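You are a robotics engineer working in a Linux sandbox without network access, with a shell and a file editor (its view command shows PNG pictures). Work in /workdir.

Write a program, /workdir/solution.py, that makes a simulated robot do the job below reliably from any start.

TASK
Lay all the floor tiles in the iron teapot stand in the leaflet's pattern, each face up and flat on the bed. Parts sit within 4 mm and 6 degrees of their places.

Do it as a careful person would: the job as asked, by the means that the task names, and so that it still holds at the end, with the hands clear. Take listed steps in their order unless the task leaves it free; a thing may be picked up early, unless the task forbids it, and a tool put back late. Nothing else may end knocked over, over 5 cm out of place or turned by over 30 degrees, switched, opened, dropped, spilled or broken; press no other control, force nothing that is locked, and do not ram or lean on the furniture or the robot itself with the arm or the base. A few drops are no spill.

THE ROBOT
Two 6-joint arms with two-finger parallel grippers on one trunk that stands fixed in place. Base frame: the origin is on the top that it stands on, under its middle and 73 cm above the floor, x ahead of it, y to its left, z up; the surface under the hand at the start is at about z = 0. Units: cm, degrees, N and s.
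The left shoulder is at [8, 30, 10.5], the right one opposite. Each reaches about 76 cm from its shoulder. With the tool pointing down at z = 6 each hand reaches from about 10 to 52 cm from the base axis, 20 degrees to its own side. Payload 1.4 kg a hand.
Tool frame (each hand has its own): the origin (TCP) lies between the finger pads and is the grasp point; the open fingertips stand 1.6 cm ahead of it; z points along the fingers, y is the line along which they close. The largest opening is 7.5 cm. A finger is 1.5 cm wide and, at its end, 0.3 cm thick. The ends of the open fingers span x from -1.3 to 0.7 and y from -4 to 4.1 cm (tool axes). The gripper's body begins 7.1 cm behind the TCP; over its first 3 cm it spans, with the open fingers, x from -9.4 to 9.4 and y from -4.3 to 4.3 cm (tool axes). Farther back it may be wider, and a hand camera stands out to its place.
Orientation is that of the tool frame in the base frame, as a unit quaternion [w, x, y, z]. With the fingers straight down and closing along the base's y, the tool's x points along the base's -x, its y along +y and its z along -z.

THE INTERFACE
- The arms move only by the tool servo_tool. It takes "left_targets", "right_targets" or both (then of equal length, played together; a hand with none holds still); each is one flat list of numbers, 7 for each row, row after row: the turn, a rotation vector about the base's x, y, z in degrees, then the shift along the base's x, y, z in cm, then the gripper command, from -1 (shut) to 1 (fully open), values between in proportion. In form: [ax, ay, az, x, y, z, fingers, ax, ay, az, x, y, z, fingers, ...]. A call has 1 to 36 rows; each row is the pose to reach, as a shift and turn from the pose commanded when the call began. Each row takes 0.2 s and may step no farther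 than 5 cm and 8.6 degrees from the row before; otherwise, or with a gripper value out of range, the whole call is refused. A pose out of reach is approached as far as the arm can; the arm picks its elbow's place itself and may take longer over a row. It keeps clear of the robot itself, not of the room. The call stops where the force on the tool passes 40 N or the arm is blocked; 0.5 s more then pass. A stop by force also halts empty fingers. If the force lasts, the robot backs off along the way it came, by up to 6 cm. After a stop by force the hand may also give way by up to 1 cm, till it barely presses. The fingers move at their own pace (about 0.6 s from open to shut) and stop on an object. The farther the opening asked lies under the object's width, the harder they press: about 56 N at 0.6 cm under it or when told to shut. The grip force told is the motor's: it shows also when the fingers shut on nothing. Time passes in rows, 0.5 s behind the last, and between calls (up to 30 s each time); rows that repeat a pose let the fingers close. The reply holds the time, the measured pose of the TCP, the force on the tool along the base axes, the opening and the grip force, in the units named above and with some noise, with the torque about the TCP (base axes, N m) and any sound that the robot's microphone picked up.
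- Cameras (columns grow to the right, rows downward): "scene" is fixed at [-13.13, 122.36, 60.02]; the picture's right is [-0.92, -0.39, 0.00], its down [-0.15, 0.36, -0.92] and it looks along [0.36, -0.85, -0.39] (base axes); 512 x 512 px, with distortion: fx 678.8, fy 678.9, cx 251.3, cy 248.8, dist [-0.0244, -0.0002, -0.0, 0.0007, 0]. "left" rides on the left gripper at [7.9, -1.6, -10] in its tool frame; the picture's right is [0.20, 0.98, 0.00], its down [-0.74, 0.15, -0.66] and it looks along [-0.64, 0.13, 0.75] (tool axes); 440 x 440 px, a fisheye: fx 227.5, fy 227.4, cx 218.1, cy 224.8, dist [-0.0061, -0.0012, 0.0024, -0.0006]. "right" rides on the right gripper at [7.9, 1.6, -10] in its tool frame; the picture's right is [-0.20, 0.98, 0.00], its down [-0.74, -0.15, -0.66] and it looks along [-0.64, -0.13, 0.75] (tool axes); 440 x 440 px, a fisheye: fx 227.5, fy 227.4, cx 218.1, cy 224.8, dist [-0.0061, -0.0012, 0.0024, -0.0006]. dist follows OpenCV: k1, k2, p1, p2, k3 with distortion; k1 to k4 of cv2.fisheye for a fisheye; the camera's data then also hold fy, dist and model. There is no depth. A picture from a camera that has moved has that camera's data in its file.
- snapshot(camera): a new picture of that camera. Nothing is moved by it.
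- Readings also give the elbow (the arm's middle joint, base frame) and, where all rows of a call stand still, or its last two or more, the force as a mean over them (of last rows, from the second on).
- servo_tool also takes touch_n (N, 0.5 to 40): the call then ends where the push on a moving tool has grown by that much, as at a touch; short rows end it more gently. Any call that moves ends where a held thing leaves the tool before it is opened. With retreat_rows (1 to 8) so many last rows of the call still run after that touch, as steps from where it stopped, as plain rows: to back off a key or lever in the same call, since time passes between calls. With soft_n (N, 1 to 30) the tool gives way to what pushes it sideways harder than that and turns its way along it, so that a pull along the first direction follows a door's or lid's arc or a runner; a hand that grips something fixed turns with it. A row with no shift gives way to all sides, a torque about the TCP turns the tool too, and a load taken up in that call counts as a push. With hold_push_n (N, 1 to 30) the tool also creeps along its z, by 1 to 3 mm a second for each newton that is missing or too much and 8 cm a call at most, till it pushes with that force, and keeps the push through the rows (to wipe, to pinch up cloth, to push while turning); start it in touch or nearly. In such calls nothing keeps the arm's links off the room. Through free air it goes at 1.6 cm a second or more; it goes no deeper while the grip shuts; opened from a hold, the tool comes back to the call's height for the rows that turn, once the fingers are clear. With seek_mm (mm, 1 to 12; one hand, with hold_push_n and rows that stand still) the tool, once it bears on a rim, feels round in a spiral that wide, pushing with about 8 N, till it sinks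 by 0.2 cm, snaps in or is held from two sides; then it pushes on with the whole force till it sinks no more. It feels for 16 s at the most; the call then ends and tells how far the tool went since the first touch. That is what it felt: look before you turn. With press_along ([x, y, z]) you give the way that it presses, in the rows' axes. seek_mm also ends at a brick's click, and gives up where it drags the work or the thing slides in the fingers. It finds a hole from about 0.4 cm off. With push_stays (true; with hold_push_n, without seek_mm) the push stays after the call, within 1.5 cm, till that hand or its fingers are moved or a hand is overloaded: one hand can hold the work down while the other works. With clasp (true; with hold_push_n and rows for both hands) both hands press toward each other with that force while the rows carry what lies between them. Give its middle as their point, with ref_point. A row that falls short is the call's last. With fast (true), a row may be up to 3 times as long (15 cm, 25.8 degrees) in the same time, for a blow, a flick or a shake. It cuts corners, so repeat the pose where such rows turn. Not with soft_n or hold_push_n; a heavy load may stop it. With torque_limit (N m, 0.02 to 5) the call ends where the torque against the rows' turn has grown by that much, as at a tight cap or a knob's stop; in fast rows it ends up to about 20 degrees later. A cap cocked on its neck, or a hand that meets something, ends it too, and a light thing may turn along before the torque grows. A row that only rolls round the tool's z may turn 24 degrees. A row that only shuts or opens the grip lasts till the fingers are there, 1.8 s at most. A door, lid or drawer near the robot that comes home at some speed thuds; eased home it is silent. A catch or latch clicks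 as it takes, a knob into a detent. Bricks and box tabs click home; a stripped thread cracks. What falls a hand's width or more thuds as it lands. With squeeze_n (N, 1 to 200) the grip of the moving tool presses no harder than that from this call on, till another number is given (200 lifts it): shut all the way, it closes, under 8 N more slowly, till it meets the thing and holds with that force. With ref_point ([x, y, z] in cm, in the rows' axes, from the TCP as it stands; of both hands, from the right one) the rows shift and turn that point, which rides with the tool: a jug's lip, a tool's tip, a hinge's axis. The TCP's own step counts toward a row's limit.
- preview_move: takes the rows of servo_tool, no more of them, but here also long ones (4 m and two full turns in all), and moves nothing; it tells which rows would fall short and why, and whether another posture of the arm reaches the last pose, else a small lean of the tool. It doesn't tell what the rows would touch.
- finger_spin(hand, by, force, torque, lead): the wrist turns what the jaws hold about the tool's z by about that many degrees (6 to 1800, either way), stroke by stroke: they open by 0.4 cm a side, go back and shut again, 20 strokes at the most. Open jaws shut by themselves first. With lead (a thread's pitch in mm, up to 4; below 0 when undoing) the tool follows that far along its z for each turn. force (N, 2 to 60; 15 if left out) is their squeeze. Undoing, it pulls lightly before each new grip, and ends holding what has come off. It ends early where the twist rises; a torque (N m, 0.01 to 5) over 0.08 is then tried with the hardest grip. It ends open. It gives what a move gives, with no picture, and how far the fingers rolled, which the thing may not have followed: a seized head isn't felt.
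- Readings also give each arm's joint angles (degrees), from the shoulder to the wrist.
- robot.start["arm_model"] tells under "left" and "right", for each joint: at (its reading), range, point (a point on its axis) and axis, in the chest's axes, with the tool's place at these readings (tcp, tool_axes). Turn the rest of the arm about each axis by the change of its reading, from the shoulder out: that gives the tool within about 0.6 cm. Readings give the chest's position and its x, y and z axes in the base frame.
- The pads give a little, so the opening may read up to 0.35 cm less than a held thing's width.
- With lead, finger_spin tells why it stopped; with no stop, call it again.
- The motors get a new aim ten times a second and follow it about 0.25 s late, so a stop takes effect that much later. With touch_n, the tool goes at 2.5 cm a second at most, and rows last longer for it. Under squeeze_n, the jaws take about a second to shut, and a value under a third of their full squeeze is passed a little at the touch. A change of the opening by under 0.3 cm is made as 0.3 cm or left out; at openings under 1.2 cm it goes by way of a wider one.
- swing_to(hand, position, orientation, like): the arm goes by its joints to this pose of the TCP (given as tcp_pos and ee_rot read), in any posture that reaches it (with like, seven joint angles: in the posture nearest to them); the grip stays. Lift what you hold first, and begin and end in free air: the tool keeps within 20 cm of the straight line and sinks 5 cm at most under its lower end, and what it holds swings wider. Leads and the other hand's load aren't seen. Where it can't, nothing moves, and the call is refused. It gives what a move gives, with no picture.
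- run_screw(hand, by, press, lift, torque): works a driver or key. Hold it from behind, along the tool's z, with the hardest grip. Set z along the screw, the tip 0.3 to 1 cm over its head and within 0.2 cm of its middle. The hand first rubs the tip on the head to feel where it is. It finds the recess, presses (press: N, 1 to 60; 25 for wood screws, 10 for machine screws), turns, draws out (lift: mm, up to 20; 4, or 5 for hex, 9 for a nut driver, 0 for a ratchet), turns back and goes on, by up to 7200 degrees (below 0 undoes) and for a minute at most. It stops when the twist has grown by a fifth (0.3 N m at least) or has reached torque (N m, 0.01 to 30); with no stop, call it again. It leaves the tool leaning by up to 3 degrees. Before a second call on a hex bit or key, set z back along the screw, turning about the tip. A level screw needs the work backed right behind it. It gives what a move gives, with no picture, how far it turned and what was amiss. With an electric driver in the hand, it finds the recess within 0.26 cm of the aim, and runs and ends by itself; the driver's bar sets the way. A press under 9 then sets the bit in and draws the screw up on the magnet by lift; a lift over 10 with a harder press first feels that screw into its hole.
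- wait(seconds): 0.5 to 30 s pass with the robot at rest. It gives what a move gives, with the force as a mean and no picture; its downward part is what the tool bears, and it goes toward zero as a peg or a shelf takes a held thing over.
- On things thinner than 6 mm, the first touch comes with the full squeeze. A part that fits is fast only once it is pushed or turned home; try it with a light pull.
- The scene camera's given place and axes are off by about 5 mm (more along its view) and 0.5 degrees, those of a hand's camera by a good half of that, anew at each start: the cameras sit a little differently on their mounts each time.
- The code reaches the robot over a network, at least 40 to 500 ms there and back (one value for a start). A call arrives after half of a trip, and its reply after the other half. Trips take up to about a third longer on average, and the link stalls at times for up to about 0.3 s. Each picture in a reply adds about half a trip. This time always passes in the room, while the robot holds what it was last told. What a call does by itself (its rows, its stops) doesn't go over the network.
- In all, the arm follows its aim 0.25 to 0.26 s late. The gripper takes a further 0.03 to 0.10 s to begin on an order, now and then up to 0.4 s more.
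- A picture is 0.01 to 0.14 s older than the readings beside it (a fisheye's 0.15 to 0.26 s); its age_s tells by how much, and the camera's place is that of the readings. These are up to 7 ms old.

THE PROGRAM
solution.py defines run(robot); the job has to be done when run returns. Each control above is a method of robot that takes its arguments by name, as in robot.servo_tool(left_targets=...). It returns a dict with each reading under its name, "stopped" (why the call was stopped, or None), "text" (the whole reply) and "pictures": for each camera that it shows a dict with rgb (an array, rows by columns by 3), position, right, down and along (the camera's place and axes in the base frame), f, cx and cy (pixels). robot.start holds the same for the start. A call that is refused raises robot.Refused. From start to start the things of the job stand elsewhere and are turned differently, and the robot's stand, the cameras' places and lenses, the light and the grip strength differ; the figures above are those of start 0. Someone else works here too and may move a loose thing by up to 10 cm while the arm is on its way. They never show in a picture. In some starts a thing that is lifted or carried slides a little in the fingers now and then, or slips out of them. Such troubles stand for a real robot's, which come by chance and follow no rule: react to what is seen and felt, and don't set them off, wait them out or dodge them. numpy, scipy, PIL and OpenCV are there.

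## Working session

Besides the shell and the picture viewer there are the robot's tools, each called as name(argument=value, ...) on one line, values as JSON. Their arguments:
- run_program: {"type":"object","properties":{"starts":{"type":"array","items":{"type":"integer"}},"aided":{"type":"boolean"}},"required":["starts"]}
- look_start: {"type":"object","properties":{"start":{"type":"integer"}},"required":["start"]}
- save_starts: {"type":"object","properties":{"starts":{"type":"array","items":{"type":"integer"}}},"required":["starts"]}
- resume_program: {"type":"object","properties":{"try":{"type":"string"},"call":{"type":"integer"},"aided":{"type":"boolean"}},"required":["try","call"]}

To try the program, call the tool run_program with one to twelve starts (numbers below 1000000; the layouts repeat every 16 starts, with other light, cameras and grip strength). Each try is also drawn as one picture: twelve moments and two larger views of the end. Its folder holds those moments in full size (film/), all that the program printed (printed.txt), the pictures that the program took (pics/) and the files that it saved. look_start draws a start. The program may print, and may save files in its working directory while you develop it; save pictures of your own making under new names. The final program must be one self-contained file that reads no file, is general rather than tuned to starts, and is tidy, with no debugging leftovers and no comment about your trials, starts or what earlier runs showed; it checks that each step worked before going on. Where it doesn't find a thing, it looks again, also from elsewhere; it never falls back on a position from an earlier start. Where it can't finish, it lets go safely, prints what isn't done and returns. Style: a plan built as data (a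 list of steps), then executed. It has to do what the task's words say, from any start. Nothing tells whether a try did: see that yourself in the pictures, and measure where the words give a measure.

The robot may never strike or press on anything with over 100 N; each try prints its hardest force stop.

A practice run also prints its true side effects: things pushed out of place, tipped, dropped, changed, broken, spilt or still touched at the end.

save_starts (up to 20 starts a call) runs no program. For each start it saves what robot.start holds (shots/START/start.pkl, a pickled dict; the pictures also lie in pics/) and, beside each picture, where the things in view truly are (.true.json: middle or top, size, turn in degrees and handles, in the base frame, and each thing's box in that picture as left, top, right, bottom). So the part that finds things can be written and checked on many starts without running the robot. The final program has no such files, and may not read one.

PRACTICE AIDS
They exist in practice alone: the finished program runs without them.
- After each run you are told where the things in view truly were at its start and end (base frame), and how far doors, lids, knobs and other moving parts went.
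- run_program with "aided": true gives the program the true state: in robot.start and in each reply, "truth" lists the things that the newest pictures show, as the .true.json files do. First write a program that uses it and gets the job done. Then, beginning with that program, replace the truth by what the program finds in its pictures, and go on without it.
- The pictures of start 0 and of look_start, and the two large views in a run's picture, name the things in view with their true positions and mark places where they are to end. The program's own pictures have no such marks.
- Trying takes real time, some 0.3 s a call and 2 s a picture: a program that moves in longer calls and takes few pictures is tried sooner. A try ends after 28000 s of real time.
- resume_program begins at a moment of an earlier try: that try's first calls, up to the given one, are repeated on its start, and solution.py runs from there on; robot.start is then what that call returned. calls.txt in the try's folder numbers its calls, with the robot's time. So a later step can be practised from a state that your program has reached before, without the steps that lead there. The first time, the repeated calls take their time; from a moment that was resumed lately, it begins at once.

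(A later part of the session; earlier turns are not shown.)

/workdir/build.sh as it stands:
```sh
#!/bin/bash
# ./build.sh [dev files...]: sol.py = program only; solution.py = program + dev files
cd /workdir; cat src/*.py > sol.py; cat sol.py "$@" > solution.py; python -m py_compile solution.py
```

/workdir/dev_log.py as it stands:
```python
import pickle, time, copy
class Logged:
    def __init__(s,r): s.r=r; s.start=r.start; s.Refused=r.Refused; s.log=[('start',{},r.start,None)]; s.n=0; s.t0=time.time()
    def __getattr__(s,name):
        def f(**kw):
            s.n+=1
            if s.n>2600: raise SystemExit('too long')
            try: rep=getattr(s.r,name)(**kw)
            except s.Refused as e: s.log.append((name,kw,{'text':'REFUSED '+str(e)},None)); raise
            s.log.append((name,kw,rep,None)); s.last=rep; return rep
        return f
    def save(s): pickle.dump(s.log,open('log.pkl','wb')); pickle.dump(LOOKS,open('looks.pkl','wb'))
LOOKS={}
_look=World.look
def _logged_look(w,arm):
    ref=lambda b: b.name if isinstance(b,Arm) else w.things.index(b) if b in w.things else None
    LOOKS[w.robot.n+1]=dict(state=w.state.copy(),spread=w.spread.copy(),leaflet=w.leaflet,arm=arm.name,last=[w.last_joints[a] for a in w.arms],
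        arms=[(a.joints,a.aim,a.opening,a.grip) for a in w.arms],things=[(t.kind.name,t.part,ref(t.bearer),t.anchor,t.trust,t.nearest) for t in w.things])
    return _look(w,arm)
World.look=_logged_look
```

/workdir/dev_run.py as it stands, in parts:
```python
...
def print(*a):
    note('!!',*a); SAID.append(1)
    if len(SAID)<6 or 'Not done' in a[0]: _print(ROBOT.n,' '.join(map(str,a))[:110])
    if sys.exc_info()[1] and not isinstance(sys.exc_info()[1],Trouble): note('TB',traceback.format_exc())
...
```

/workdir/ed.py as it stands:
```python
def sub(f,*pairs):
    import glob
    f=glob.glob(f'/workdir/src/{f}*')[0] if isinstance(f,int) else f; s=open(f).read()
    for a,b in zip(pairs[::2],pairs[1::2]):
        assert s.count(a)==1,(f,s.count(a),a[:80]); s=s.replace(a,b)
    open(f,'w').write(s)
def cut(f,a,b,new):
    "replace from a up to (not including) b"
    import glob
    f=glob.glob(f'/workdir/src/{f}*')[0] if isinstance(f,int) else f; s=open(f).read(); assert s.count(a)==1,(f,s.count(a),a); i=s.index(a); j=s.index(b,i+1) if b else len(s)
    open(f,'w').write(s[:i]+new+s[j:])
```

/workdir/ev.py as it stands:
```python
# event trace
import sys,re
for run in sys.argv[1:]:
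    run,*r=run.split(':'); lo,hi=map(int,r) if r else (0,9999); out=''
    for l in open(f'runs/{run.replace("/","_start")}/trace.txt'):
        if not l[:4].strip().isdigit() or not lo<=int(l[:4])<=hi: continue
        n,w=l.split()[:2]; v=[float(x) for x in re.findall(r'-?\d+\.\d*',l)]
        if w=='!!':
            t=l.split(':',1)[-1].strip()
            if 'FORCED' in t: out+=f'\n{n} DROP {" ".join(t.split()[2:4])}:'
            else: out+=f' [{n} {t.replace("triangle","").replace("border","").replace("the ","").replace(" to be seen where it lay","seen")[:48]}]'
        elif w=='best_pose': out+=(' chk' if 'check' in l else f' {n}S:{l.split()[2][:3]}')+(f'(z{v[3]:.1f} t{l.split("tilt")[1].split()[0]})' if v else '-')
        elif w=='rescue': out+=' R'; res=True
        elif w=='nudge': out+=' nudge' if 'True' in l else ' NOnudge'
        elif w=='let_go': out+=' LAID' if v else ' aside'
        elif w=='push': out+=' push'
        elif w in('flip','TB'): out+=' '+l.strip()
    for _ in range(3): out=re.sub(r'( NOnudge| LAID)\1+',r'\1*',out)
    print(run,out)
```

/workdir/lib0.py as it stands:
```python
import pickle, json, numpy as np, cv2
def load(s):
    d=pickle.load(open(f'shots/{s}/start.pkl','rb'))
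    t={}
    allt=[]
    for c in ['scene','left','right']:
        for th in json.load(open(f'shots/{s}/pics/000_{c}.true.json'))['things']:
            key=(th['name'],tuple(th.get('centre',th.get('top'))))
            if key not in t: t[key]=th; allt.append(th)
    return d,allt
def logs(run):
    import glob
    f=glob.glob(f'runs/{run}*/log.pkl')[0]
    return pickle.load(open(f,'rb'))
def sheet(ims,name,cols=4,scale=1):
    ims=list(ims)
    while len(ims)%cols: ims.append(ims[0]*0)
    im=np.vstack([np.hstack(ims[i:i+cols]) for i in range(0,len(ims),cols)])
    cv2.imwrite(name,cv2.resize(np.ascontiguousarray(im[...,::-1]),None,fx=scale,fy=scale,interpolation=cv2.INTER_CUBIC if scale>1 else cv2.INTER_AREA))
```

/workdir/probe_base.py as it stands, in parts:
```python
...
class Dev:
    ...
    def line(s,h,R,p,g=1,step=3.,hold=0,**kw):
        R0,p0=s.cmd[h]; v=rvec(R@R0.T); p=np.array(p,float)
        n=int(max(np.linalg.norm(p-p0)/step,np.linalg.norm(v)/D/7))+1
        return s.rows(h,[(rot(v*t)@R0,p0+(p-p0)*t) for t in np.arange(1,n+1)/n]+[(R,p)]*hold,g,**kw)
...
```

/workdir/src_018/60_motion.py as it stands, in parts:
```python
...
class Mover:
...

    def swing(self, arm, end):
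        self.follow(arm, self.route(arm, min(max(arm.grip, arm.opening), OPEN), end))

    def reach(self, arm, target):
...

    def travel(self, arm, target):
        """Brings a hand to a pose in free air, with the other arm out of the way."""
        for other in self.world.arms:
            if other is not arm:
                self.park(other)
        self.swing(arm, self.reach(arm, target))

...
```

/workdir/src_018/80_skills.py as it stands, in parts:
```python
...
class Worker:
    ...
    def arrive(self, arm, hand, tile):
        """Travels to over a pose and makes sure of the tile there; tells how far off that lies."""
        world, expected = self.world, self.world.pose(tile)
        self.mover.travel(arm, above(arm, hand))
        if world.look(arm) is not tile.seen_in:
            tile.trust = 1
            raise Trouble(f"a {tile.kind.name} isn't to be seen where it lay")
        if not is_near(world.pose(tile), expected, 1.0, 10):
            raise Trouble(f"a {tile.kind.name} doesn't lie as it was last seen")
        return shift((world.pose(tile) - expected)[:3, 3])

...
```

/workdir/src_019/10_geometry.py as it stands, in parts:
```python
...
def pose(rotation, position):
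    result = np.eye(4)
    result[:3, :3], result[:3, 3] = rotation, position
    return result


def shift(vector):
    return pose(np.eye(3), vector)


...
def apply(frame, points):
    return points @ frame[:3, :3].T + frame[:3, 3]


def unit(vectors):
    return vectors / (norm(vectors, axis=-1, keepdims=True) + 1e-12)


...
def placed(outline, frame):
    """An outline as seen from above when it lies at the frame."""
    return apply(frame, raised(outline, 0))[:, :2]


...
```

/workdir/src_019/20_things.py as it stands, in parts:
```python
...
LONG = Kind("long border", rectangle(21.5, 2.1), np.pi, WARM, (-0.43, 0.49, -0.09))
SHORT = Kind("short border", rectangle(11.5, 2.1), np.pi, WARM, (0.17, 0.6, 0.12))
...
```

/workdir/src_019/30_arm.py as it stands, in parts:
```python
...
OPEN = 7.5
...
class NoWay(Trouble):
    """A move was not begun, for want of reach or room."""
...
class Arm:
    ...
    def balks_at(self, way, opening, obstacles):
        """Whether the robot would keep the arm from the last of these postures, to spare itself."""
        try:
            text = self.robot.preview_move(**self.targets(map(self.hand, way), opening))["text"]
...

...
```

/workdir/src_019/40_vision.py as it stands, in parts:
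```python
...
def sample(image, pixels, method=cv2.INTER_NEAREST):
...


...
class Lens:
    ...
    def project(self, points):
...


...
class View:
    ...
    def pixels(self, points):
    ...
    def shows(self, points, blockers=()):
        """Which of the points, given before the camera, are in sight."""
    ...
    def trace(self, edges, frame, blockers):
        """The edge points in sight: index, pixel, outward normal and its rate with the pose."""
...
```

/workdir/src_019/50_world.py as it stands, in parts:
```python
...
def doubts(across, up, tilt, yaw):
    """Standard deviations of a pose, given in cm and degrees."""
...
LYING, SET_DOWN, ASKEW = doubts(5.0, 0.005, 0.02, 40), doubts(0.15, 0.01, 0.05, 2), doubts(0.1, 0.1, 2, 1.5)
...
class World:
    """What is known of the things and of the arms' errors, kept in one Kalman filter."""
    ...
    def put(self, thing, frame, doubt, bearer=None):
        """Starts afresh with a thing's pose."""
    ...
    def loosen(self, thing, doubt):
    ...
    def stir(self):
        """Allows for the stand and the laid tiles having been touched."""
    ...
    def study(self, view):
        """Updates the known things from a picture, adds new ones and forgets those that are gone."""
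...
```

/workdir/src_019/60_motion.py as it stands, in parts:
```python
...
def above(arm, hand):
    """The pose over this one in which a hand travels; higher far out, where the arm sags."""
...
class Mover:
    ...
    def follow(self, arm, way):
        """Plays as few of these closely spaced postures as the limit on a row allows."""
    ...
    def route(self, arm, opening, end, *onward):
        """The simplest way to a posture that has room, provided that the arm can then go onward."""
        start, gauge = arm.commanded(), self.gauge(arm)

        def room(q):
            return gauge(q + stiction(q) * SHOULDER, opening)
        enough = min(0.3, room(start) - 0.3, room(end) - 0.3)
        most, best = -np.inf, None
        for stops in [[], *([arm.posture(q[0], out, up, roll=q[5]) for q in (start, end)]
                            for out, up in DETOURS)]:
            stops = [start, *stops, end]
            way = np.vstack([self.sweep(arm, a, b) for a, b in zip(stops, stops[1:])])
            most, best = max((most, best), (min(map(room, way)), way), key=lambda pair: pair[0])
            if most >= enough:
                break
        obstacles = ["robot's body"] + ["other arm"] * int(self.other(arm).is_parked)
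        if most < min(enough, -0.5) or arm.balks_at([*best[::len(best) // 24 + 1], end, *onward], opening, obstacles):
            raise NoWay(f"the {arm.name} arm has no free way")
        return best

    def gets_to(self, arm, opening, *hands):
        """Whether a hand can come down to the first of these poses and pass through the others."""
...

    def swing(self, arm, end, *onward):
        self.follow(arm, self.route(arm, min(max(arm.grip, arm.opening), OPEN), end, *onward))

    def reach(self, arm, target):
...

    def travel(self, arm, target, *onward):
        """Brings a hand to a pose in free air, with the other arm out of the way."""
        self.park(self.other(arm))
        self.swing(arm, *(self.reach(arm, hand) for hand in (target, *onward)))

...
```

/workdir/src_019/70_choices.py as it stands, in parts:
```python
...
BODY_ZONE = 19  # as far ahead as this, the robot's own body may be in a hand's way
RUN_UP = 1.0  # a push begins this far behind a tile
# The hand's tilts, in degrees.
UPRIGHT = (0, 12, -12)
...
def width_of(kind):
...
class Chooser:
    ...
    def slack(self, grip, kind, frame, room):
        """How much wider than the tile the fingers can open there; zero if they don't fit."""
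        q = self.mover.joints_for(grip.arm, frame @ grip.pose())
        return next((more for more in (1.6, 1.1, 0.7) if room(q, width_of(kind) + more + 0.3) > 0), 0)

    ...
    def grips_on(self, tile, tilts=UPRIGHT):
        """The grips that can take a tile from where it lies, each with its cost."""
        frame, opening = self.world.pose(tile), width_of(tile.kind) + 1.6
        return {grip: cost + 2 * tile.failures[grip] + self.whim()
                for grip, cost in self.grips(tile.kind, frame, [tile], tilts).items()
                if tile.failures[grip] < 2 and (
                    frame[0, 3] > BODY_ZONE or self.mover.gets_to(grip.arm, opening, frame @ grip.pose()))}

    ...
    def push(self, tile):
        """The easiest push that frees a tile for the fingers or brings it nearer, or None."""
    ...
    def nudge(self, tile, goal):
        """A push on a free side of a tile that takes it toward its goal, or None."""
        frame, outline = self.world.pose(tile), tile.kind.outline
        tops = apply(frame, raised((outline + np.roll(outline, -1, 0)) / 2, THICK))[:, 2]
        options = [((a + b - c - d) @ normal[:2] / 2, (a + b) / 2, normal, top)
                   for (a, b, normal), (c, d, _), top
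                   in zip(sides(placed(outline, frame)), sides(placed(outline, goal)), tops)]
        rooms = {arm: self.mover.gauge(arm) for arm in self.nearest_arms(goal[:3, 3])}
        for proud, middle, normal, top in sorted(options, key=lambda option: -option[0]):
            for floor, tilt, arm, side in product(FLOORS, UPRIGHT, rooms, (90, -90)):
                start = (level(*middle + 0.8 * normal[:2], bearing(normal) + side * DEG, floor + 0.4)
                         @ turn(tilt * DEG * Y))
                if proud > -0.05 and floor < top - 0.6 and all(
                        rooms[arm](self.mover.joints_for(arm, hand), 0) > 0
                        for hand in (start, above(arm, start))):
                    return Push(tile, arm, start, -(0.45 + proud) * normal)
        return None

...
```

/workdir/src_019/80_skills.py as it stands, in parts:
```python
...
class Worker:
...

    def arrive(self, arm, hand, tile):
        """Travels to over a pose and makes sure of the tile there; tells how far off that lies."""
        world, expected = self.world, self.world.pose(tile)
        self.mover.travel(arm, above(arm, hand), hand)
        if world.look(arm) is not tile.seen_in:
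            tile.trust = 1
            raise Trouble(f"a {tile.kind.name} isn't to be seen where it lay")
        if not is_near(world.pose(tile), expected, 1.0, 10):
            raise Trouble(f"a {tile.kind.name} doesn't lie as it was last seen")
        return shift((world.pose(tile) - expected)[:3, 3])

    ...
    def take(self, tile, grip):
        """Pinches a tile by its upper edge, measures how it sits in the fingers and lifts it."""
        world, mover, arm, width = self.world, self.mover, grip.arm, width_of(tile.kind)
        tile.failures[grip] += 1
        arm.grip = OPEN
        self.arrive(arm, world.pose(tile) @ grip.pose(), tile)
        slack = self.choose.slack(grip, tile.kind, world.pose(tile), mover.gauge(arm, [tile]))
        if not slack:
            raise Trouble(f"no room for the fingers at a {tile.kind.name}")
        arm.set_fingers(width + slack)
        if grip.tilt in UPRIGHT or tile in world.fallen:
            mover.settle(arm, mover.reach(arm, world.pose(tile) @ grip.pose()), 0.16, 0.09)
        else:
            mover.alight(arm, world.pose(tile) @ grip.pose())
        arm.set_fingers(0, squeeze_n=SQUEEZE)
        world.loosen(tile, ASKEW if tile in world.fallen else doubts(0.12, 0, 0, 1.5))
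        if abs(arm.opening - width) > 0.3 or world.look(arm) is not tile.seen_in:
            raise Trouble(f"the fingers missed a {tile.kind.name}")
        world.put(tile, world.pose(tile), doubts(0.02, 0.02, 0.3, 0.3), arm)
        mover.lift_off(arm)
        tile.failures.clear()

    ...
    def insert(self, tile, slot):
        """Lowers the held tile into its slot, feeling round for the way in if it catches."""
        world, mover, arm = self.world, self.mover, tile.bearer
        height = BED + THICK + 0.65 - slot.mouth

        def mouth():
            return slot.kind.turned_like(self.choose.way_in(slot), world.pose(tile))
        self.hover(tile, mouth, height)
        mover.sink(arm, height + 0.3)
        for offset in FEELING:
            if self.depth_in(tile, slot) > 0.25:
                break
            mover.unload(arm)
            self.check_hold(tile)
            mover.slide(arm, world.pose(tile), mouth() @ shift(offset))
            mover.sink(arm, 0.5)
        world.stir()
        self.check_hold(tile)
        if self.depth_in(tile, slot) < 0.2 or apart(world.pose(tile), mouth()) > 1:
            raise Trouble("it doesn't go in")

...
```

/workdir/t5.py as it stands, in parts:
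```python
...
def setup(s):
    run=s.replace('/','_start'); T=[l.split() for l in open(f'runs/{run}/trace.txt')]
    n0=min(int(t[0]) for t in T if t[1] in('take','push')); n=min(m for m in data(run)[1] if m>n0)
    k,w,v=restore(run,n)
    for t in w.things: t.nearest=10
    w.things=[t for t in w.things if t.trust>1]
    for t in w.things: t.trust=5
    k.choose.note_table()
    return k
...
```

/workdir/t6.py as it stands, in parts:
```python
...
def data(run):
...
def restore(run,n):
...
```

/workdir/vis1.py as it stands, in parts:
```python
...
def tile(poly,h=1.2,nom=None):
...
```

```bash
cd /workdir && python3 ev.py 019/71:380:700 | cut -c1-220; cat at.py
```

```text
019/71  LAID
416 DROP hover short: 436S:sho(z1.4 t0) nudge aside [562 it doesn't go in] aside [660 it doesn't go in] aside
# crops around a world point in given looks: at.py RUN:x,y,z:lo:hi[:r]
from t6 import *
ims=[]
for a in sys.argv[1:]:
    r,p,lo,hi,*R=a.split(':'); run=r.replace('/','_start'); R=int(R[0]) if R else 50
    for n in [n for n in data(run)[1] if int(lo)<=n<=int(hi)][:int(os.environ.get('N',3))]:
        k,w,v=restore(run,n); v.camera=w.camera(v); c=v.pixels(np.array([eval(p)],float))[0].clip(R,440-R).astype(int)
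        im=cv2.resize(np.uint8(255*(v.rgb[c[1]-R:c[1]+R,c[0]-R:c[0]+R]/255)**.75),(220,220),interpolation=cv2.INTER_CUBIC); cv2.putText(im,f'{r[4:]}:{n}',(2,12),0,.4,(255,0,0)); ims.append(im)
sheet(ims,'v/a.png',6,1)
```

```bash
cd /workdir && awk '$1>=400 && $1<=720' runs/019_start71/trace.txt | grep -v "slide\|sink\|unload" | cut -c1-170 | head -70; N=6 python3 at.py 019/71:42,-31,2.5:430:475:90
```

```text
 400 take short border [10.64 -9.84 54.37] right 0 0
 412   take [ 0.03 -0.03 -0.04 -0.19 -0.04 -0.33] open 2.05
 415   check_hold [ 0.02 -0.11  3.1   1.03 -1.02] slip [ 0.    0.01  0.   -0.03  0.02 -0.  ]
 416 !! lay the short border at (11.9, 0): FORCED DROP hover short border [ 31.92 -13.67  45.5 ]
 421 search_near [ 31.93 -13.67   1.2 ]
 436   best_pose short border [ 31.94 -13.67  45.88] z 1.41 tilt 0
 436 set_right long border [-0.65 -0.03 -0.    0.01  0.19]
 458   nudge True [-0.49  0.43]
 458 confirm long border [ 37.72 -25.81 136.59]
 461   confirm long border [ 38.19 -26.3  136.69]
 461   set_right [-1.33 -0.01 -0.    0.01  0.28]
 461 take short border [ 54.67 -41.17  98.66] right 0 -12
 472   take [ 0.08 -0.02 -0.07  0.18  0.05 -0.14] open 2.05
 472 set_aside [ 40.   -38.31 128.66]
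 485   let_go 
 485 take short border [ 40.42 -38.57 -51.4 ] right 0 0
 496   take [-0.02 -0.02 -0.03  0.16 -0.07 -0.29] open 2.05
 499   check_hold [-0.25  0.34  3.41  0.62 -1.66] slip [-0.    0.    0.   -0.    0.03 -0.06]
 506   check_hold [-0.8  -0.08  1.88  1.6   0.  ] slip [-0.01  0.    0.   -0.01  0.06 -0.04]
 510   check_hold [-0.74 -0.18  1.9   1.73  0.  ] slip [-0.01  0.    0.   -0.01  0.09 -0.04]
 510   hover goal [-0.6   0.    0.68  0.    0.  ]
 515   check_hold [-0.63 -0.08  0.91  0.29  0.02] slip [-0.01  0.    0.   -0.01  0.1  -0.03]
 525   check_hold [-0.67 -0.03  0.9   0.33  0.03] slip [-0.01  0.    0.   -0.01  0.13 -0.02]
 535   check_hold [-0.73 -0.23  1.07  0.32  0.14] slip [-0.01  0.    0.   -0.01  0.16 -0.02]
 545   check_hold [-0.6   0.15  0.85  1.03  0.05] slip [-0.01  0.    0.01 -0.01  0.12 -0.01]
 556   check_hold [-0.56 -0.09  0.91  1.04 -0.1 ] slip [-0.01  0.    0.01 -0.01  0.11 -0.  ]
 562   check_hold [-0.73  0.04  0.67  1.4   0.02] slip [-0.01  0.    0.01 -0.01  0.1  -0.  ]
 562 !! lay the short border at (-11.9, 0): it doesn't go in
 568 set_aside [ 35.   -30.81 133.42]
 581   let_go 
 581 take short border [ 34.78 -30.76 -46.46] right 0 0
 593   take [-0.05 -0.02  0.05  0.23  0.12 -0.08] open 2.05
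 596   check_hold [-0.25  0.19  3.42  0.28 -1.4 ] slip [-0.    0.    0.   -0.01 -0.01 -0.11]
 602   check_hold [-0.72 -0.18  1.93  1.67 -0.05] slip [-0.01  0.    0.   -0.01  0.01 -0.13]
 602   hover goal [-0.6   0.    0.68  0.    0.  ]
 609   check_hold [-0.53 -0.02  0.88  0.14 -0.13] slip [-0.01  0.    0.01 -0.02  0.05 -0.13]
 619   check_hold [-0.58 -0.03  0.87  0.05 -0.04] slip [-0.01  0.01  0.01 -0.03  0.07 -0.13]
 632   check_hold [-0.72 -0.22  0.96  0.41 -0.03] slip [-0.01  0.    0.01 -0.04  0.1  -0.14]
 640   check_hold [-0.69  0.06  0.87  0.51 -0.08] slip [-0.01  0.01  0.01 -0.05  0.1  -0.14]
 653   check_hold [-0.46  0.08  0.82  1.19 -0.08] slip [-0.01  0.01  0.01 -0.06  0.08 -0.15]
 660   check_hold [-0.8   0.05  0.68  0.96 -0.23] slip [-0.01  0.01  0.01 -0.08  0.08 -0.15]
 660 !! lay the short border at (-11.9, 0): it doesn't go in
 666 set_aside [ 37.5  -33.31 133.66]
 680   let_go 
 680 take short border [ 37.4  -33.44 -46.36] right 0 0
 691   take [-0.05  0.   -0.1   0.26  0.09  0.25] open 2.05
 694   check_hold [-0.17  0.24  3.38  0.31 -0.81] slip [-0.    0.    0.   -0.03 -0.   -0.09]
 699   check_hold [-0.7  -0.17  1.68  1.33  0.01] slip [-0.    0.    0.   -0.05  0.   -0.08]
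 699   hover goal [-0.6   0.    0.68  0.    0.  ]
 704   check_hold [-0.64 -0.04  0.88  0.2  -0.04] slip [-0.01  0.01  0.01 -0.06  0.04 -0.08]
 714   check_hold [-0.65 -0.09  1.18  0.51  0.09] slip [-0.01  0.01  0.01 -0.07  0.05 -0.08]
```

View /workdir/v/a.png

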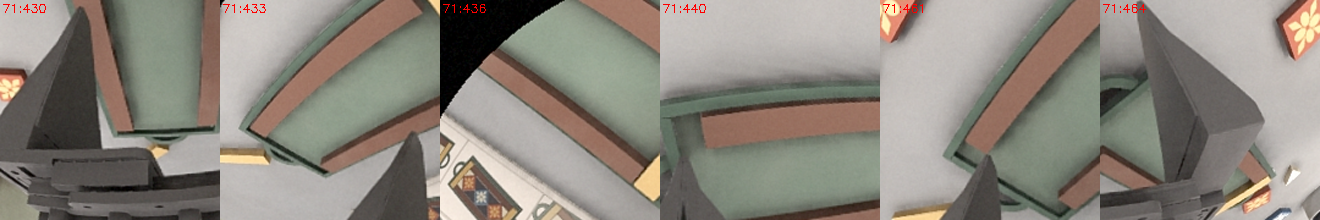

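```bash
cd /workdir && cat t6.py | head -60; cat crops.py; awk '$1>=720 && $1<=900' runs/019_start71/trace.txt | grep "set_right\|nudge\|!!\|confirm" | cut -c1-170
```

```text
# restore world before look n
from t1 import *
import pickle
KINDS={k.name:k for k in (STAND,*TILES)}
_c={}
def data(run):
    if run not in _c: _c.clear(); _c[run]=(logs(run),pickle.load(open(f'runs/{run}/looks.pkl','rb')))
    return _c[run]
def restore(run,n):
    L,K=data(run); d=K[n]; k=Worker(Fake(L[0][2])); w=k.world
    w.state,w.spread,w.leaflet=d['state'].copy(),d['spread'].copy(),d['leaflet']
    for a,s,l in zip(w.arms,d['arms'],d['last']): a.joints,a.aim,a.opening,a.grip=s; w.last_joints[a]=l
    w.things=[Thing(KINDS[t[0]],t[1],None,t[3],t[4],None,t[5]) for t in d['things']]
    A={a.name:a for a in w.arms}
    for t,s in zip(w.things,d['things']): t.bearer=A[s[2]] if s[2] in A else None if s[2] is None else w.things[s[2]]
    a=A[d['arm']]; v=View(a,w.lenses[a],L[n][2]['pictures'][a.name]['rgb']); k.choose.note_table(); w.counted=True
    return k,w,v
def moves(run):
    "per servo call: n, arm name, commanded joints, measured joints"
    L=data(run)[0]; r=Fake(L[0][2]); arms=[Arm(r,'left',1),Arm(r,'right',-1)]; out={}
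    for n,(name,kw,rep,_) in enumerate(L):
        for a in arms:
            k=a.name+'_targets'
            if k in kw and name=='servo_tool' and 'stopped' in rep:
                row=np.array(kw[k][-7:]); t=a.aim@inv(TCP_TO_HAND); a.read(rep)
                a.aim=pose(turn(row[:3]*DEG)[:3,:3]@t[:3,:3],t[:3,3]+row[3:6])@TCP_TO_HAND
                out[n]=(a,a.commanded(),a.joints,rep)
                if rep['stopped'] or 'out of reach' in rep['text']: a.aim=a.hand(a.joints)
    return out
from lib0 import *; import sys
def crops(run,lo,hi,cols=8,box=(90,300,110,330),sc=.85):
    L=logs(run); ims=[]
    for i,l in enumerate(L):
        if lo<=i<=hi:
            for t in l[2]['text'].split('\n'):
                if any(k in t for k in ('reach','leant','stopped','sound','REFUSED','heard')): print(i,t[:250])
            if l[0]=='snapshot':
                im=l[2]['pictures'][l[1]['camera']]['rgb'][box[0]:box[1],box[2]:box[3]].copy(); cv2.putText(im,str(i),(2,12),0,.4,(255,0,0)); ims.append(im)
    sheet(ims,'v/a.png',cols,sc)
if __name__=='__main__': crops(sys.argv[1],*map(eval,sys.argv[2:]))
 747 !! lay the short border at (-11.9, 0): it doesn't go in
 766 set_right long border [-1.78 -0.04 -0.02  0.05  0.23]
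 787   nudge True [-1.31  1.18]
 787 confirm long border [ 38.51 -26.53 136.77]
 790   confirm long border [ 37.23 -25.38 136.58]
 790   set_right [-0.05 -0.   -0.02  0.05  0.11]
 840 !! lay the small triangle at (9.885, 2.685): FORCED DROP hover small triangle [ 31.58 -17.09  90.44]
 874 !! lay the small triangle at (9.885, -2.685): FORCED DROP way small triangle [33.14 -5.16  7.97]
```

```bash
cd /workdir && cat > ov.py <<'E'
# overlay of estimates after studying given looks: ov.py RUN:n1,n2
from t6 import *
ims=[]
for a in sys.argv[1:]:
    r,ns=a.split(':'); run=r.replace('/','_start')
    for n in map(int,ns.split(',')):
        k,w,v=restore(run,n); w.study(v); im=cv2.resize(np.uint8(255*(v.rgb/255)**.8),None,fx=1.25,fy=1.25,interpolation=cv2.INTER_CUBIC)
        for t in w.things:
            for p in v.pixels(apply(w.pose(t),t.kind.border))[::2]:
                if 0<p[0]<440 and 0<p[1]<440: cv2.circle(im,tuple(np.rint((p+.5)*1.25-.5).astype(int)),0,(0,0,255) if t.seen_in is v else (255,0,0),-1)
        cv2.putText(im,f'{r[4:]}:{n}',(2,12),0,.4,(255,0,0)); ims.append(im[:420])
sheet(ims,'v/a.png',3,1)
E
python3 ov.py 019/71:433,440,461,464,499,506
```

```text
(no output)
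```

View /workdir/v/a.png

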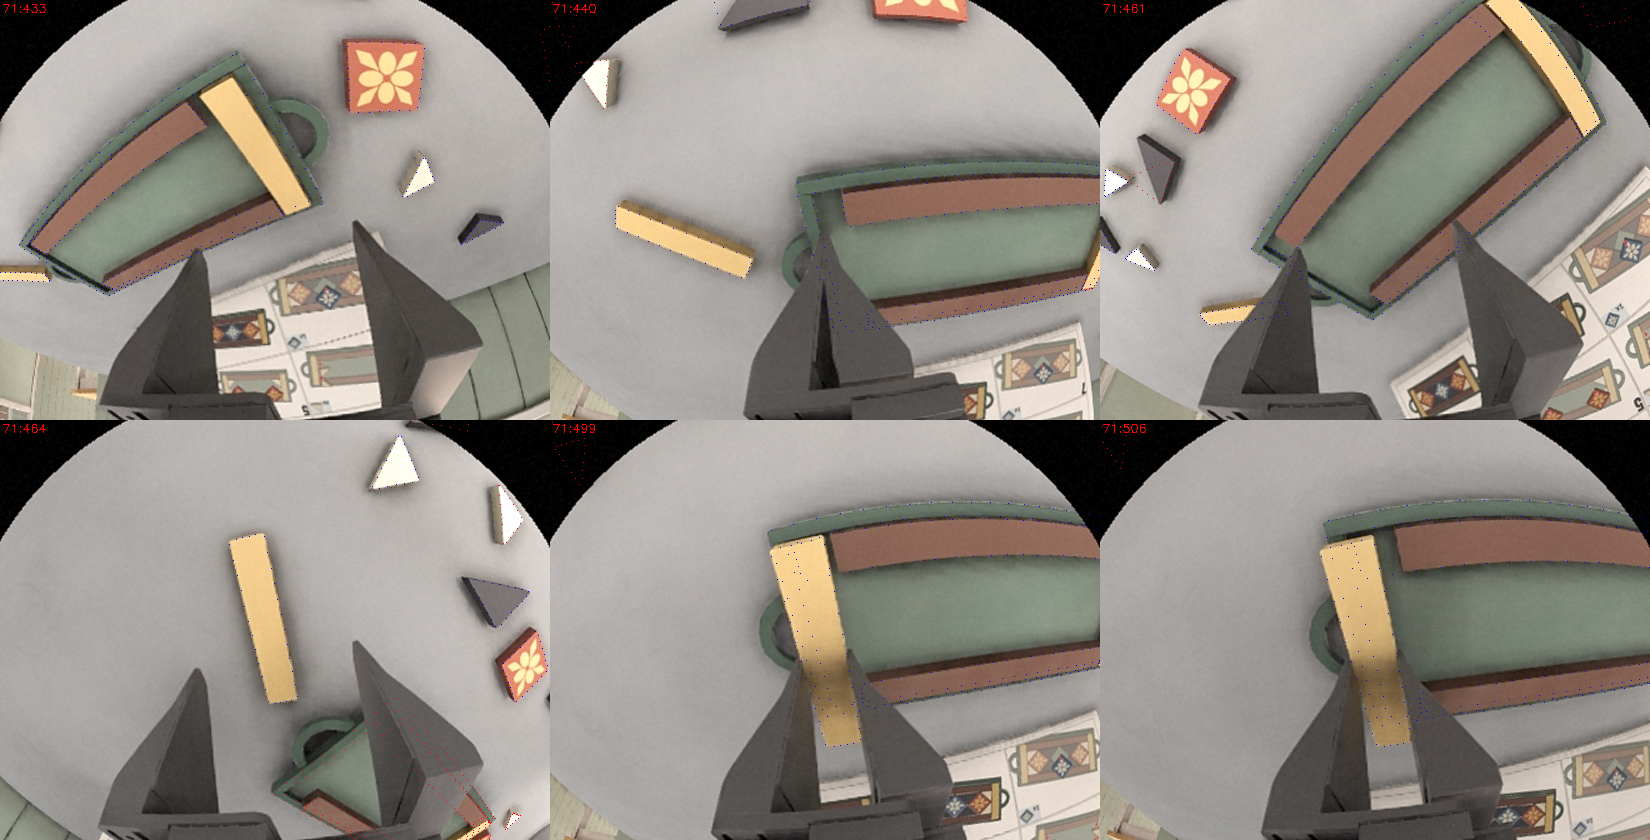

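```bash
cd /workdir && sed -n '/^class View/,$p' src/40_vision.py; cat > a20.py <<'E'
# rectified top views of the stand at z=top
from t6 import *
ims=[]
r,ns=sys.argv[1].split(':'); run=r.replace('/','_start')
for n in map(int,ns.split(',')):
    k,w,v=restore(run,n); w.study(v); S=w.pose(w.stand)
    g=np.mgrid[8:-8:-.05,-16:16:.05]; P=np.stack([g[1],g[0],np.full_like(g[0],2.6)],-1)
    px=v.pixels(apply(S,P)).astype(np.float32); im=cv2.remap(np.uint8(255*(v.rgb/255)**.8),px[...,0],px[...,1],cv2.INTER_CUBIC)
    for t in w.laid:
        o=placed(t.kind.outline,inv(S)@w.pose(t))
        for p in o: cv2.circle(im,(int((p[0]+16)*20),int((8-p[1])*20)),2,(0,0,255) if t.seen_in is v else (255,0,0),-1)
    cv2.putText(im,f'{n}',(2,12),0,.5,(255,0,0)); ims.append(im)
sheet(ims,'v/a.png',3,.75)
E
python3 - <<'E'
from t6 import *
print([n for n in data('019_start71')[1] if 410<n<470])
E
```

```text
class View:
    """A picture from a hand, with the arm's readings at that moment."""

    def __init__(self, arm, lens, rgb):
        self.arm, self.joints, self.drive, self.opening = arm, arm.joints, arm.drive(), arm.opening
        self.lens, self.rgb = lens, rgb.astype(np.float32)
        self.grain = np.median(norm(np.diff(self.rgb, axis=1), axis=2)[lens.clear[:, 1:] > 0])
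        self.camera = self.clear = self.tone = self.colours = None

    def place(self, camera, mount):
        """Sets the camera's pose, masks the arm and sorts the pixels by colour."""
        self.camera, self.clear = camera, self.lens.clear.copy()
        for side, cut in product((1, -1), range(3)):
            corners = finger_cuts(self.opening, side)[cut:cut + 2].reshape(-1, 3)
            paint(self.clear, self.lens.project(apply(inv(mount), corners)), 0, 4)
        shoulder, *_, hand = self.arm.links(self.joints)
        eye = inv(shoulder) @ hand @ mount
        ahead = apply(eye, 30 * self.lens.rays.reshape(-1, 3))
        self.clear[hides(UPPER_ARM_SHELL, eye[:3, 3], ahead, 0).reshape(self.clear.shape)] = 0
        red, green, blue = np.moveaxis(np.log(blur(self.rgb, 0.8) + 8), 2, 0)
        tone = np.dstack([(red + green + blue) / 3, red - blue, green - (red + blue) / 2])
        self.tone = tone - self.table_tone(tone)
        bright, warm, green = np.moveaxis(self.tone, 2, 0)
        blue = cv2.morphologyEx(self.clear * (warm < -0.16), cv2.MORPH_CLOSE, np.ones((9, 9)))
        self.colours = np.select(
            [ndimage.binary_fill_holes(blue), warm > 0.24, (green > 0.06) & (bright < 0.15),
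             bright > 0.11, bright < -0.42, abs(warm) < 0.12],
            [BLUE, WARM, GREEN, LIGHT, DARK, TABLE], OTHER).astype(np.uint8)

    def table_tone(self, tone):
        """The tone that the bare table has, or would have, at each pixel."""
        coarse, rays = blur(tone, 1.5)[::4, ::4], self.lens.rays[::4, ::4]
        down = np.maximum(-rays @ self.camera[2, :3], 0.01)
        rough = cv2.morphologyEx(coarse, cv2.MORPH_GRADIENT, np.ones((3, 3))).max(2)
        calm = ((rough < 0.07) & (self.clear[::4, ::4] > 0) & (self.camera[2, 3] / down < 80)
                & (abs(coarse[..., 1]) < 0.45) & (coarse[..., 0] > 4.2))
        areas = (4 / self.lens.focal[0] * self.camera[2, 3]) ** 2 / down ** 3
        patches, count = ndimage.label(calm)
        wide = [patches == n for n in range(1, count + 1) if areas[patches == n].sum() > 50]
        tones = np.array([np.median(coarse[patch], axis=0) for patch in wide]).reshape(-1, 3)
        merits = [np.log(patch.sum()) - 30 * abs(green) - 4 * abs(warm)
                  for patch, (_, warm, green) in zip(wide, tones)]
        if not wide:
            return np.median(coarse[self.clear[::4, ::4] > 0], axis=0)
        main = tones[np.argmax(merits)]
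        bare = np.any(np.array(wide)[(abs(tones - main) < [0.3, 0.1, 0.04]).all(1)], axis=0)
        sums = np.dstack([coarse - main, np.ones(bare.shape)]) * bare[..., None]
        sums = blur(sums, 3) + 0.03 * blur(sums, 15)
        return main + cv2.resize(sums[..., :3] / (sums[..., 3:] + 1e-6), tone.shape[1::-1])

    def pixels(self, points):
        return self.lens.project(apply(inv(self.camera), points))

    def shows(self, points, blockers=()):
        """Which of the points, given before the camera, are in sight."""
        seen = sample(self.clear, self.lens.project(points)) > 0
        for frame, solid, margin in blockers:
            seen &= ~hides(solid, inv(frame)[:3, 3], apply(inv(frame), points), margin)
        return seen

    def trace(self, edges, frame, blockers):
        """The edge points in sight: index, pixel, outward normal and its rate with the pose."""
        eye = unit(inv(frame)[:3, 3] - edges.points)
        facing = np.maximum((eye * edges.first).sum(1), (eye * edges.second).sum(1)) > 0.03
        index = np.flatnonzero(facing & self.shows(apply(frame, edges.points), blockers))
        points = edges.points[index]
        pixels = self.lens.project(apply(frame, points))
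        ahead = self.lens.project(apply(frame, points + 0.01 * edges.along[index]))
        normals = unit(ahead - pixels) @ [[0, 1], [-1, 0]]
        rates = slope(lambda six: (self.lens.project(apply(frame @ twist(six), points))
                                   * normals).sum(1), 6)
        return index, pixels, normals, rates

    def contrast(self, pixels, normals, reach, own):
        """The change of colour across each edge point, and whether the thing's own colour ends there."""
        steps = np.arange(-reach - 1.5, reach + 0.6, 0.5)
        across = pixels[:, None] + steps[:, None] * normals[:, None]
        aside = normals[:, None] @ [[0, 1], [-1, 0]]
        colours = sum(sample(self.rgb, across + n * aside, cv2.INTER_CUBIC) for n in (-1, 0, 1)) / 3
        change = norm(colours[:, 4:] - colours[:, 2:-2], axis=2)
        away = np.nan_to_num(norm(colours - own[:, None], axis=2))
        ends = np.where(away[:, 4:] < away[:, 2:-2], 0.1, 1) / (1 + (away[:, :-4] / (12 + 0.1 * change)) ** 2)
        return steps[3:-1], change, np.maximum(ends, 0.1)

    def doubt(self, edges, frame, spread):
        """By how many pixels the edges may well be off."""
        rates = self.trace(edges, frame, ())[3]
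        return np.sqrt(((rates @ spread) * rates).sum(1).max(initial=0))

    def narrowed(self, edges, frame, spread):
        """What is left of a pose's spread once its edges are known to within a pixel or two."""
        rates = self.trace(edges, frame, ())[3]
        return inv(inv(spread) + rates.T @ rates / (2 * len(rates) + 1))

    def search(self, edges, frame, spread, doubt, blockers, own):
        """Finds the edges from afar, by drawing poses from an ever narrower cloud."""
        index, pixels, normals, rates = self.trace(edges, frame, blockers)
        if doubt < 1 or len(index) < 10:
            return np.zeros(6)
        steps, change, ends = self.contrast(pixels, normals, int(3 * doubt + 2), own(frame, index))
        sharp = change - ndimage.grey_opening(change, size=(1, 11))
        merit = sharp / (sharp + 7) * (ends if doubt < 4 else 1)
        random, mean, cloud = np.random.default_rng(0), np.zeros(6), spread
        for width in np.geomspace(doubt + 1, 1, 11):
            smooth = ndimage.gaussian_filter1d(merit, width, axis=1)
            tries = random.multivariate_normal(mean, cloud, 800, method="cholesky")
            bins = np.clip(np.rint(2 * (tries @ rates.T - steps[0])).astype(int), 0, len(steps) - 1)
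            scores = (smooth[np.arange(len(index)), bins].sum(1)
                      - 0.2 * ((tries @ inv(spread)) * tries).sum(1))
            best = tries[np.argsort(-scores)[:50]]
            mean, cloud = best.mean(0), (best - mean).T @ (best - mean) / 42
        return mean

    def fit(self, edges, start, spread, blockers=(), inset=None, faintest=1):
        """Fits a thing's edges to the picture. Its own colour shows at the inset points."""
        def own(frame, index):
            if inset is None:
                return np.full((len(index), 3), np.nan)
            colours = sample(self.rgb, self.lens.project(apply(frame, inset[index])))
            return np.where(edges.weight[index, None] == 1, colours, np.nan)

        doubt = self.doubt(edges, start, spread)
        if doubt > 40:
            return None
        moved = self.search(edges, start, spread, doubt, blockers, own)
        moved += self.search(edges, start @ twist(moved), spread / 9, doubt / 3, blockers, own)
        for width in (2.0, 1.4, 1.2):
            frame = start @ twist(moved)
            index, pixels, normals, rates = self.trace(edges, frame, blockers)
            if len(index) < 10:
                return None
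            offsets, strength, ends = nearest_peaks(*self.contrast(pixels, normals, 4, own(frame, index)), width)
            line = edges.line[index]
            crowd = np.bincount(line, minlength=1)[line]
            worth = edges.weight[index] * ends * strength / (strength + 10) * np.minimum(3 / crowd, 0.5)
            step = np.zeros(6)
            for _ in range(6):
                misfit = offsets - rates @ step
                weighted = rates.T * worth / (PIXEL_NOISE * (1 + (misfit / (0.6 * width)) ** 2)) ** 2
                step = solve(weighted @ rates + inv(spread), weighted @ offsets - solve(spread, moved))
            moved = moved + step
        columns = edges.column[index]
        found = columns[(abs(misfit) < 1) & (strength > 1.5 * self.grain + faintest)]
        support = np.average(np.isin(columns, found),
                             weights=np.minimum(crowd ** -0.5, 0.35) / np.bincount(columns)[columns])
        return Sighting(frame, weighted @ rates, weighted @ offsets, support, doubt)

    def patches(self, kind, part, least):
        """The patches in a part of the picture that have a kind's colour and roughly its size."""
        down = np.maximum(-self.lens.rays @ self.camera[2, :3], 0.01)
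        areas = ((self.camera[2, 3] - THICK) / self.lens.focal[0]) ** 2 / down ** 3
        near = (self.camera[2, 3] / down < 85) & (down > 0.33)
        labels, count = ndimage.label(ndimage.binary_opening((self.colours == kind.colour) & near & (part > 0)))
        sizes = ndimage.sum(areas, labels, np.arange(count) + 1) / ConvexHull(kind.outline).volume
        return [labels == n + 1 for n in np.flatnonzero((least < sizes) & (sizes < 5))]

    def match(self, kind, votes, floor):
        """The level pose in which a thing of this kind covers the pixels that vote for it most."""
        eye, height = self.camera[:3, 3], floor + kind.height
        rays = self.lens.rays[votes == 1] @ self.camera[:3, :3].T
        middle = eye[:2] + np.median(rays[:, :2] / rays[:, 2:], axis=0) * (height - eye[2])
        cell = kind.radius / 24
        grid = middle + cell * np.mgrid[-64:65, -64:65].T
        votes = sample(np.float32(votes),
                       self.pixels(np.dstack([grid, np.full((129, 129), height)])), cv2.INTER_LINEAR)
        foot = (eye[:2] - middle) * kind.height / (eye[2] - floor) / cell
        found = []
        for yaw in np.linspace(0, kind.period, 36, endpoint=False):
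            face, whole = np.zeros((2, 89, 89), np.float32)
            for outline in (kind.outline, HANDLES) if kind is STAND else (kind.outline,):
                top = outline @ level(0, 0, yaw)[:2, :2].T / cell + 44
                paint(face, top, 1)
                paint(whole, np.vstack([top, top + foot]), 1)
            scores = (cv2.matchTemplate(votes.clip(0), whole + 0.3 * face, cv2.TM_CCORR)
                      + cv2.matchTemplate(votes.clip(None, 0), face + 0.3 * whole, cv2.TM_CCORR))
            _, score, _, (column, row) = cv2.minMaxLoc(scores)
            found.append((score, *grid[row + 44, column + 44], yaw))
        return level(*max(found)[1:], floor)


def nearest_peaks(steps, change, favour, width):
    """For each row, the place, height and favour of a strong peak near its middle."""
    inner, rows = change[:, 1:-1], np.arange(len(change))
    peaks = (inner >= change[:, :-2]) & (inner > change[:, 2:]) & (inner > 3)
    merit = change / (change + 10) * favour * np.exp(-0.5 * (steps / width) ** 2)
    best = (peaks * merit[:, 1:-1]).argmax(1)
    before, peak, after = (change[rows, best + n] * peaks[rows, best] for n in range(3))
    place = steps[best + 1] + 0.25 * (after - before) / (2 * peak - before - after + 1e-6)
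    return place, peak, favour[rows, best + 1]
[415, 421, 424, 427, 430, 433, 436, 440, 461, 464]
```

```bash
cd /workdir && python3 a20.py 019/71:415,421,424,430,433,436,440,461,499
```

```text
(no output)
```

View /workdir/v/a.png

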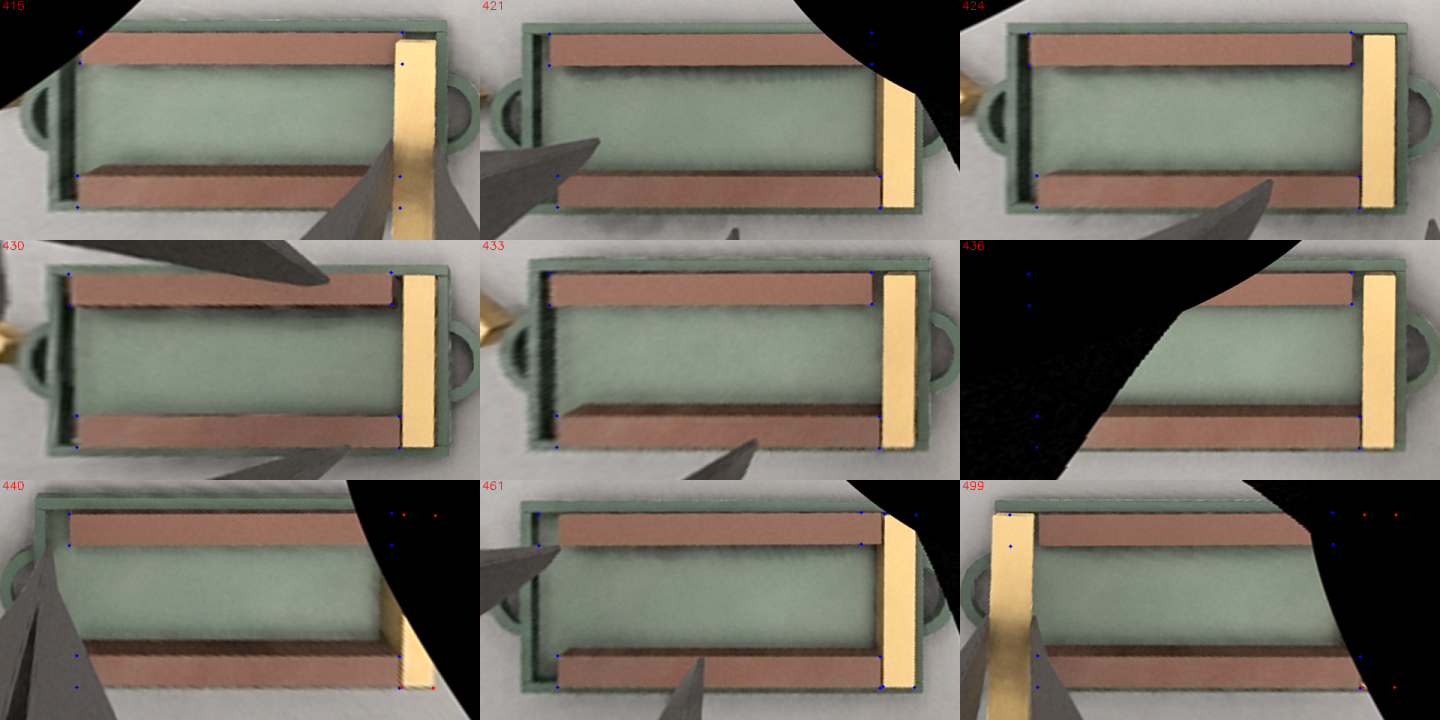

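```bash
cd /workdir && grep -B1 "no free way" runs/019_start79/trace.txt runs/019_start72/trace.txt | cut -c1-170 | head -12; python3 - <<'E'
from t6 import *
import re
for run in ('019_start79','019_start72'):
    L=data(run)[0]
    for l in [l for l in open(f'runs/{run}/trace.txt') if 'no free way' in l][:2]:
        n=int(l.split()[0]); k=[k for k in L[n][1]][0]
        print(n,L[n][0],len(L[n][1][k])//7,L[n][1][k][-1],L[n][2]['text'][:420].replace('\n',' | '))
E
```

```text
runs/019_start79/trace.txt- 300 take small triangle [13.76 16.76 74.62] left 180 0
runs/019_start79/trace.txt: 303 !! lay the small triangle at (9.885, 2.685): the left arm has no free way
--
runs/019_start79/trace.txt- 507 take small triangle [13.76 16.77 74.63] left 180 0
runs/019_start79/trace.txt: 510 !! lay the small triangle at (-9.885, -2.685): the left arm has no free way
--
runs/019_start72/trace.txt- 186 push long border [  8.95 -44.7    5.39] right tilt 35 [ 3.54 -3.54  0.  ]
runs/019_start72/trace.txt: 188 !! lay the long border at (0, -4.7): the right arm has no free way
runs/019_start72/trace.txt- 213 push long border [  8.96 -44.7    5.4 ] right tilt 35 [ 3.54 -3.54  0.  ]
runs/019_start72/trace.txt: 215 !! lay the long border at (0, -4.7): the right arm has no free way
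runs/019_start72/trace.txt- 235 push long border [  8.96 -44.7    5.4 ] right tilt 35 [ 3.54 -3.54  0.  ]
runs/019_start72/trace.txt: 237 !! lay the long border at (0, -4.7): the right arm has no free way
303 preview_move 24 1.0 left hand would fall short: row 24 (row 24: the arm would meet the robot's body; short by 0.9 cm and 0.0 degrees; no clear posture reaches the last pose from here; it does with the tool turned by [4.0, 15.0, 0.0] degrees about the base axes)
510 preview_move 24 1.0 left hand would fall short: row 24 (row 24: the arm would meet the robot's body; short by 0.9 cm and 0.0 degrees; no clear posture reaches the last pose from here; it does with the tool turned by [4.0, 15.0, 0.0] degrees about the base axes)
188 preview_move 23 -1.0 right hand would fall short: row 23 (row 23: the arm would meet the robot's body; short by 3.1 cm and 0.0 degrees; another posture of the arm reaches the last pose)
215 preview_move 20 -0.9973333333333333 right hand would fall short: row 20 (row 20: the arm would meet the robot's body; short by 3.1 cm and 0.0 degrees; no clear posture reaches the last pose from here; it does with the tool turned by [-4.0, 11.0, 10.0] degrees about the base axes)
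```

```bash
cd /workdir && python3 - <<'E'
from ed import *
sub(60,'''        if most < min(enough, -0.5) or arm.balks_at([*best[::len(best) // 24 + 1], end, *onward], opening, obstacles):
''','''        coarse = [*best[::len(best) // 24 + 1], end]
        if most < min(enough, -0.5) or any(arm.balks_at([*coarse, last], opening, obstacles)
                                           for last in onward or [end]):
''','''    def swing(self, arm, end, *onward):
        self.follow(arm, self.route(arm, min(max(arm.grip, arm.opening), OPEN), end, *onward))
''','''    def swing(self, arm, end):
        self.follow(arm, self.route(arm, min(max(arm.grip, arm.opening), OPEN), end))
''','''    def travel(self, arm, target, *onward):''','''    def travel(self, arm, target):''',
'''        self.swing(arm, *(self.reach(arm, hand) for hand in (target, *onward)))''','''        self.swing(arm, self.reach(arm, target))''')
sub(80,'''    def arrive(self, arm, hand, tile):''','''    def arrive(self, arm, hand, tile, opening=0.0):''',
'''        self.mover.travel(arm, above(arm, hand), hand)
''','''        self.mover.travel(arm, above(arm, hand))
        if not self.mover.gets_to(arm, opening, hand):
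            raise NoWay(f"the {arm.name} hand can't come down to a {tile.kind.name}")
''','''        self.arrive(arm, world.pose(tile) @ grip.pose(), tile)''','''        self.arrive(arm, world.pose(tile) @ grip.pose(), tile, width + SLACKS[0])''',
'''        world.stir()
        world.loosen(tile, doubts(0.2, 0, 0, 3))
''','''        world.stir()
        pushed = shift(push.stroke - NUDGE_GAP * unit(push.stroke)) @ world.pose(tile)
        world.put(tile, pushed, 1.3 * SET_DOWN, tile.bearer)
''')
sub(70,'''RUN_UP = 1.0  # a push begins this far behind a tile
''','''SLACKS = (1.6, 1.1, 0.7)  # how much wider than a tile the fingers open, as room allows
RUN_UP, NUDGE_GAP = 1.0, 0.45  # a push and a nudge begin this far behind a tile
''','for more in (1.6, 1.1, 0.7) if','for more in SLACKS if','width_of(tile.kind) + 1.6','width_of(tile.kind) + SLACKS[0]',
'-(0.45 + proud) * normal','-(NUDGE_GAP + proud) * normal')
E
./build.sh dev_log.py dev_run.py; cat > a21.py <<'E'
from t6 import *
rec=[]
ol=World.looks_like
def ll(view,thing,seen,blockers):
    r=ol(view,thing,seen,blockers); k=thing.kind
    if r and k in (LONG,SHORT):
        P=apply(seen.pose,k.inset); m=view.shows(P,blockers)&(k.edges.weight==1); warm=sample(view.tone,view.lens.project(P))[:,1]
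        med=np.median(warm[m]); ls=[np.median(warm[m&(k.edges.line==l)])/med for l in set(k.edges.line[m]) if (m&(k.edges.line==l)).sum()>4]
        if ls: rec.append((min(ls),cur,k.name,type(thing.bearer).__name__,round(seen.support,2),round(norm(seen.pose[:3,3]))))
    return r
World.looks_like=staticmethod(ll)
for run in sys.argv[1:]:
    run=run.replace('/','_start')
    for n in list(data(run)[1])[::2]+([461,499] if run.endswith('71') else []):
        cur=f'{run[-2:]}:{n}'; k,w,v=restore(run,n); w.study(v)
rec.sort(); print(len(rec),np.percentile([r[0] for r in rec],[1,5,10,25,50]))
for r in [r for r in rec if not (r[1][:2]=='71' and 460<int(r[1][3:])<790)][:14]+[r for r in rec if (r[1][:2]=='71' and 460<int(r[1][3:])<790)][:10]: print('%.2f'%r[0],*r[1:])
E
timeout 550 python3 a21.py 019/71 019/64
```

```text
656 [0.02 0.76 0.82 0.9  0.95]
0.02 71:996 short border Thing 0.75 20
0.30 71:1008 short border Thing 0.8 20
0.30 71:1002 short border Thing 0.75 21
0.41 64:202 long border Arm 0.98 14
0.45 64:160 long border NoneType 0.92 28
0.53 71:1427 short border Thing 0.97 33
0.54 64:59 long border NoneType 1.0 27
0.54 64:51 long border NoneType 0.96 29
0.63 71:403 short border NoneType 1.0 19
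0.63 71:1390 short border Thing 1.0 24
0.65 71:127 long border NoneType 1.0 40
0.65 64:51 long border NoneType 1.0 36
0.66 64:180 long border NoneType 0.97 27
0.66 71:104 long border NoneType 1.0 44
-0.09 71:494 long border Thing 0.93 12
-0.03 71:568 long border Thing 0.98 17
-0.03 71:753 long border Thing 0.98 17
-0.01 71:485 long border Thing 0.95 18
0.01 71:669 long border Thing 0.97 16
0.02 71:461 long border Thing 0.83 20
0.02 71:461 long border Thing 0.83 20
0.81 71:694 short border Arm 0.97 14
0.82 71:461 short border NoneType 1.0 33
0.82 71:461 short border NoneType 1.0 33
```

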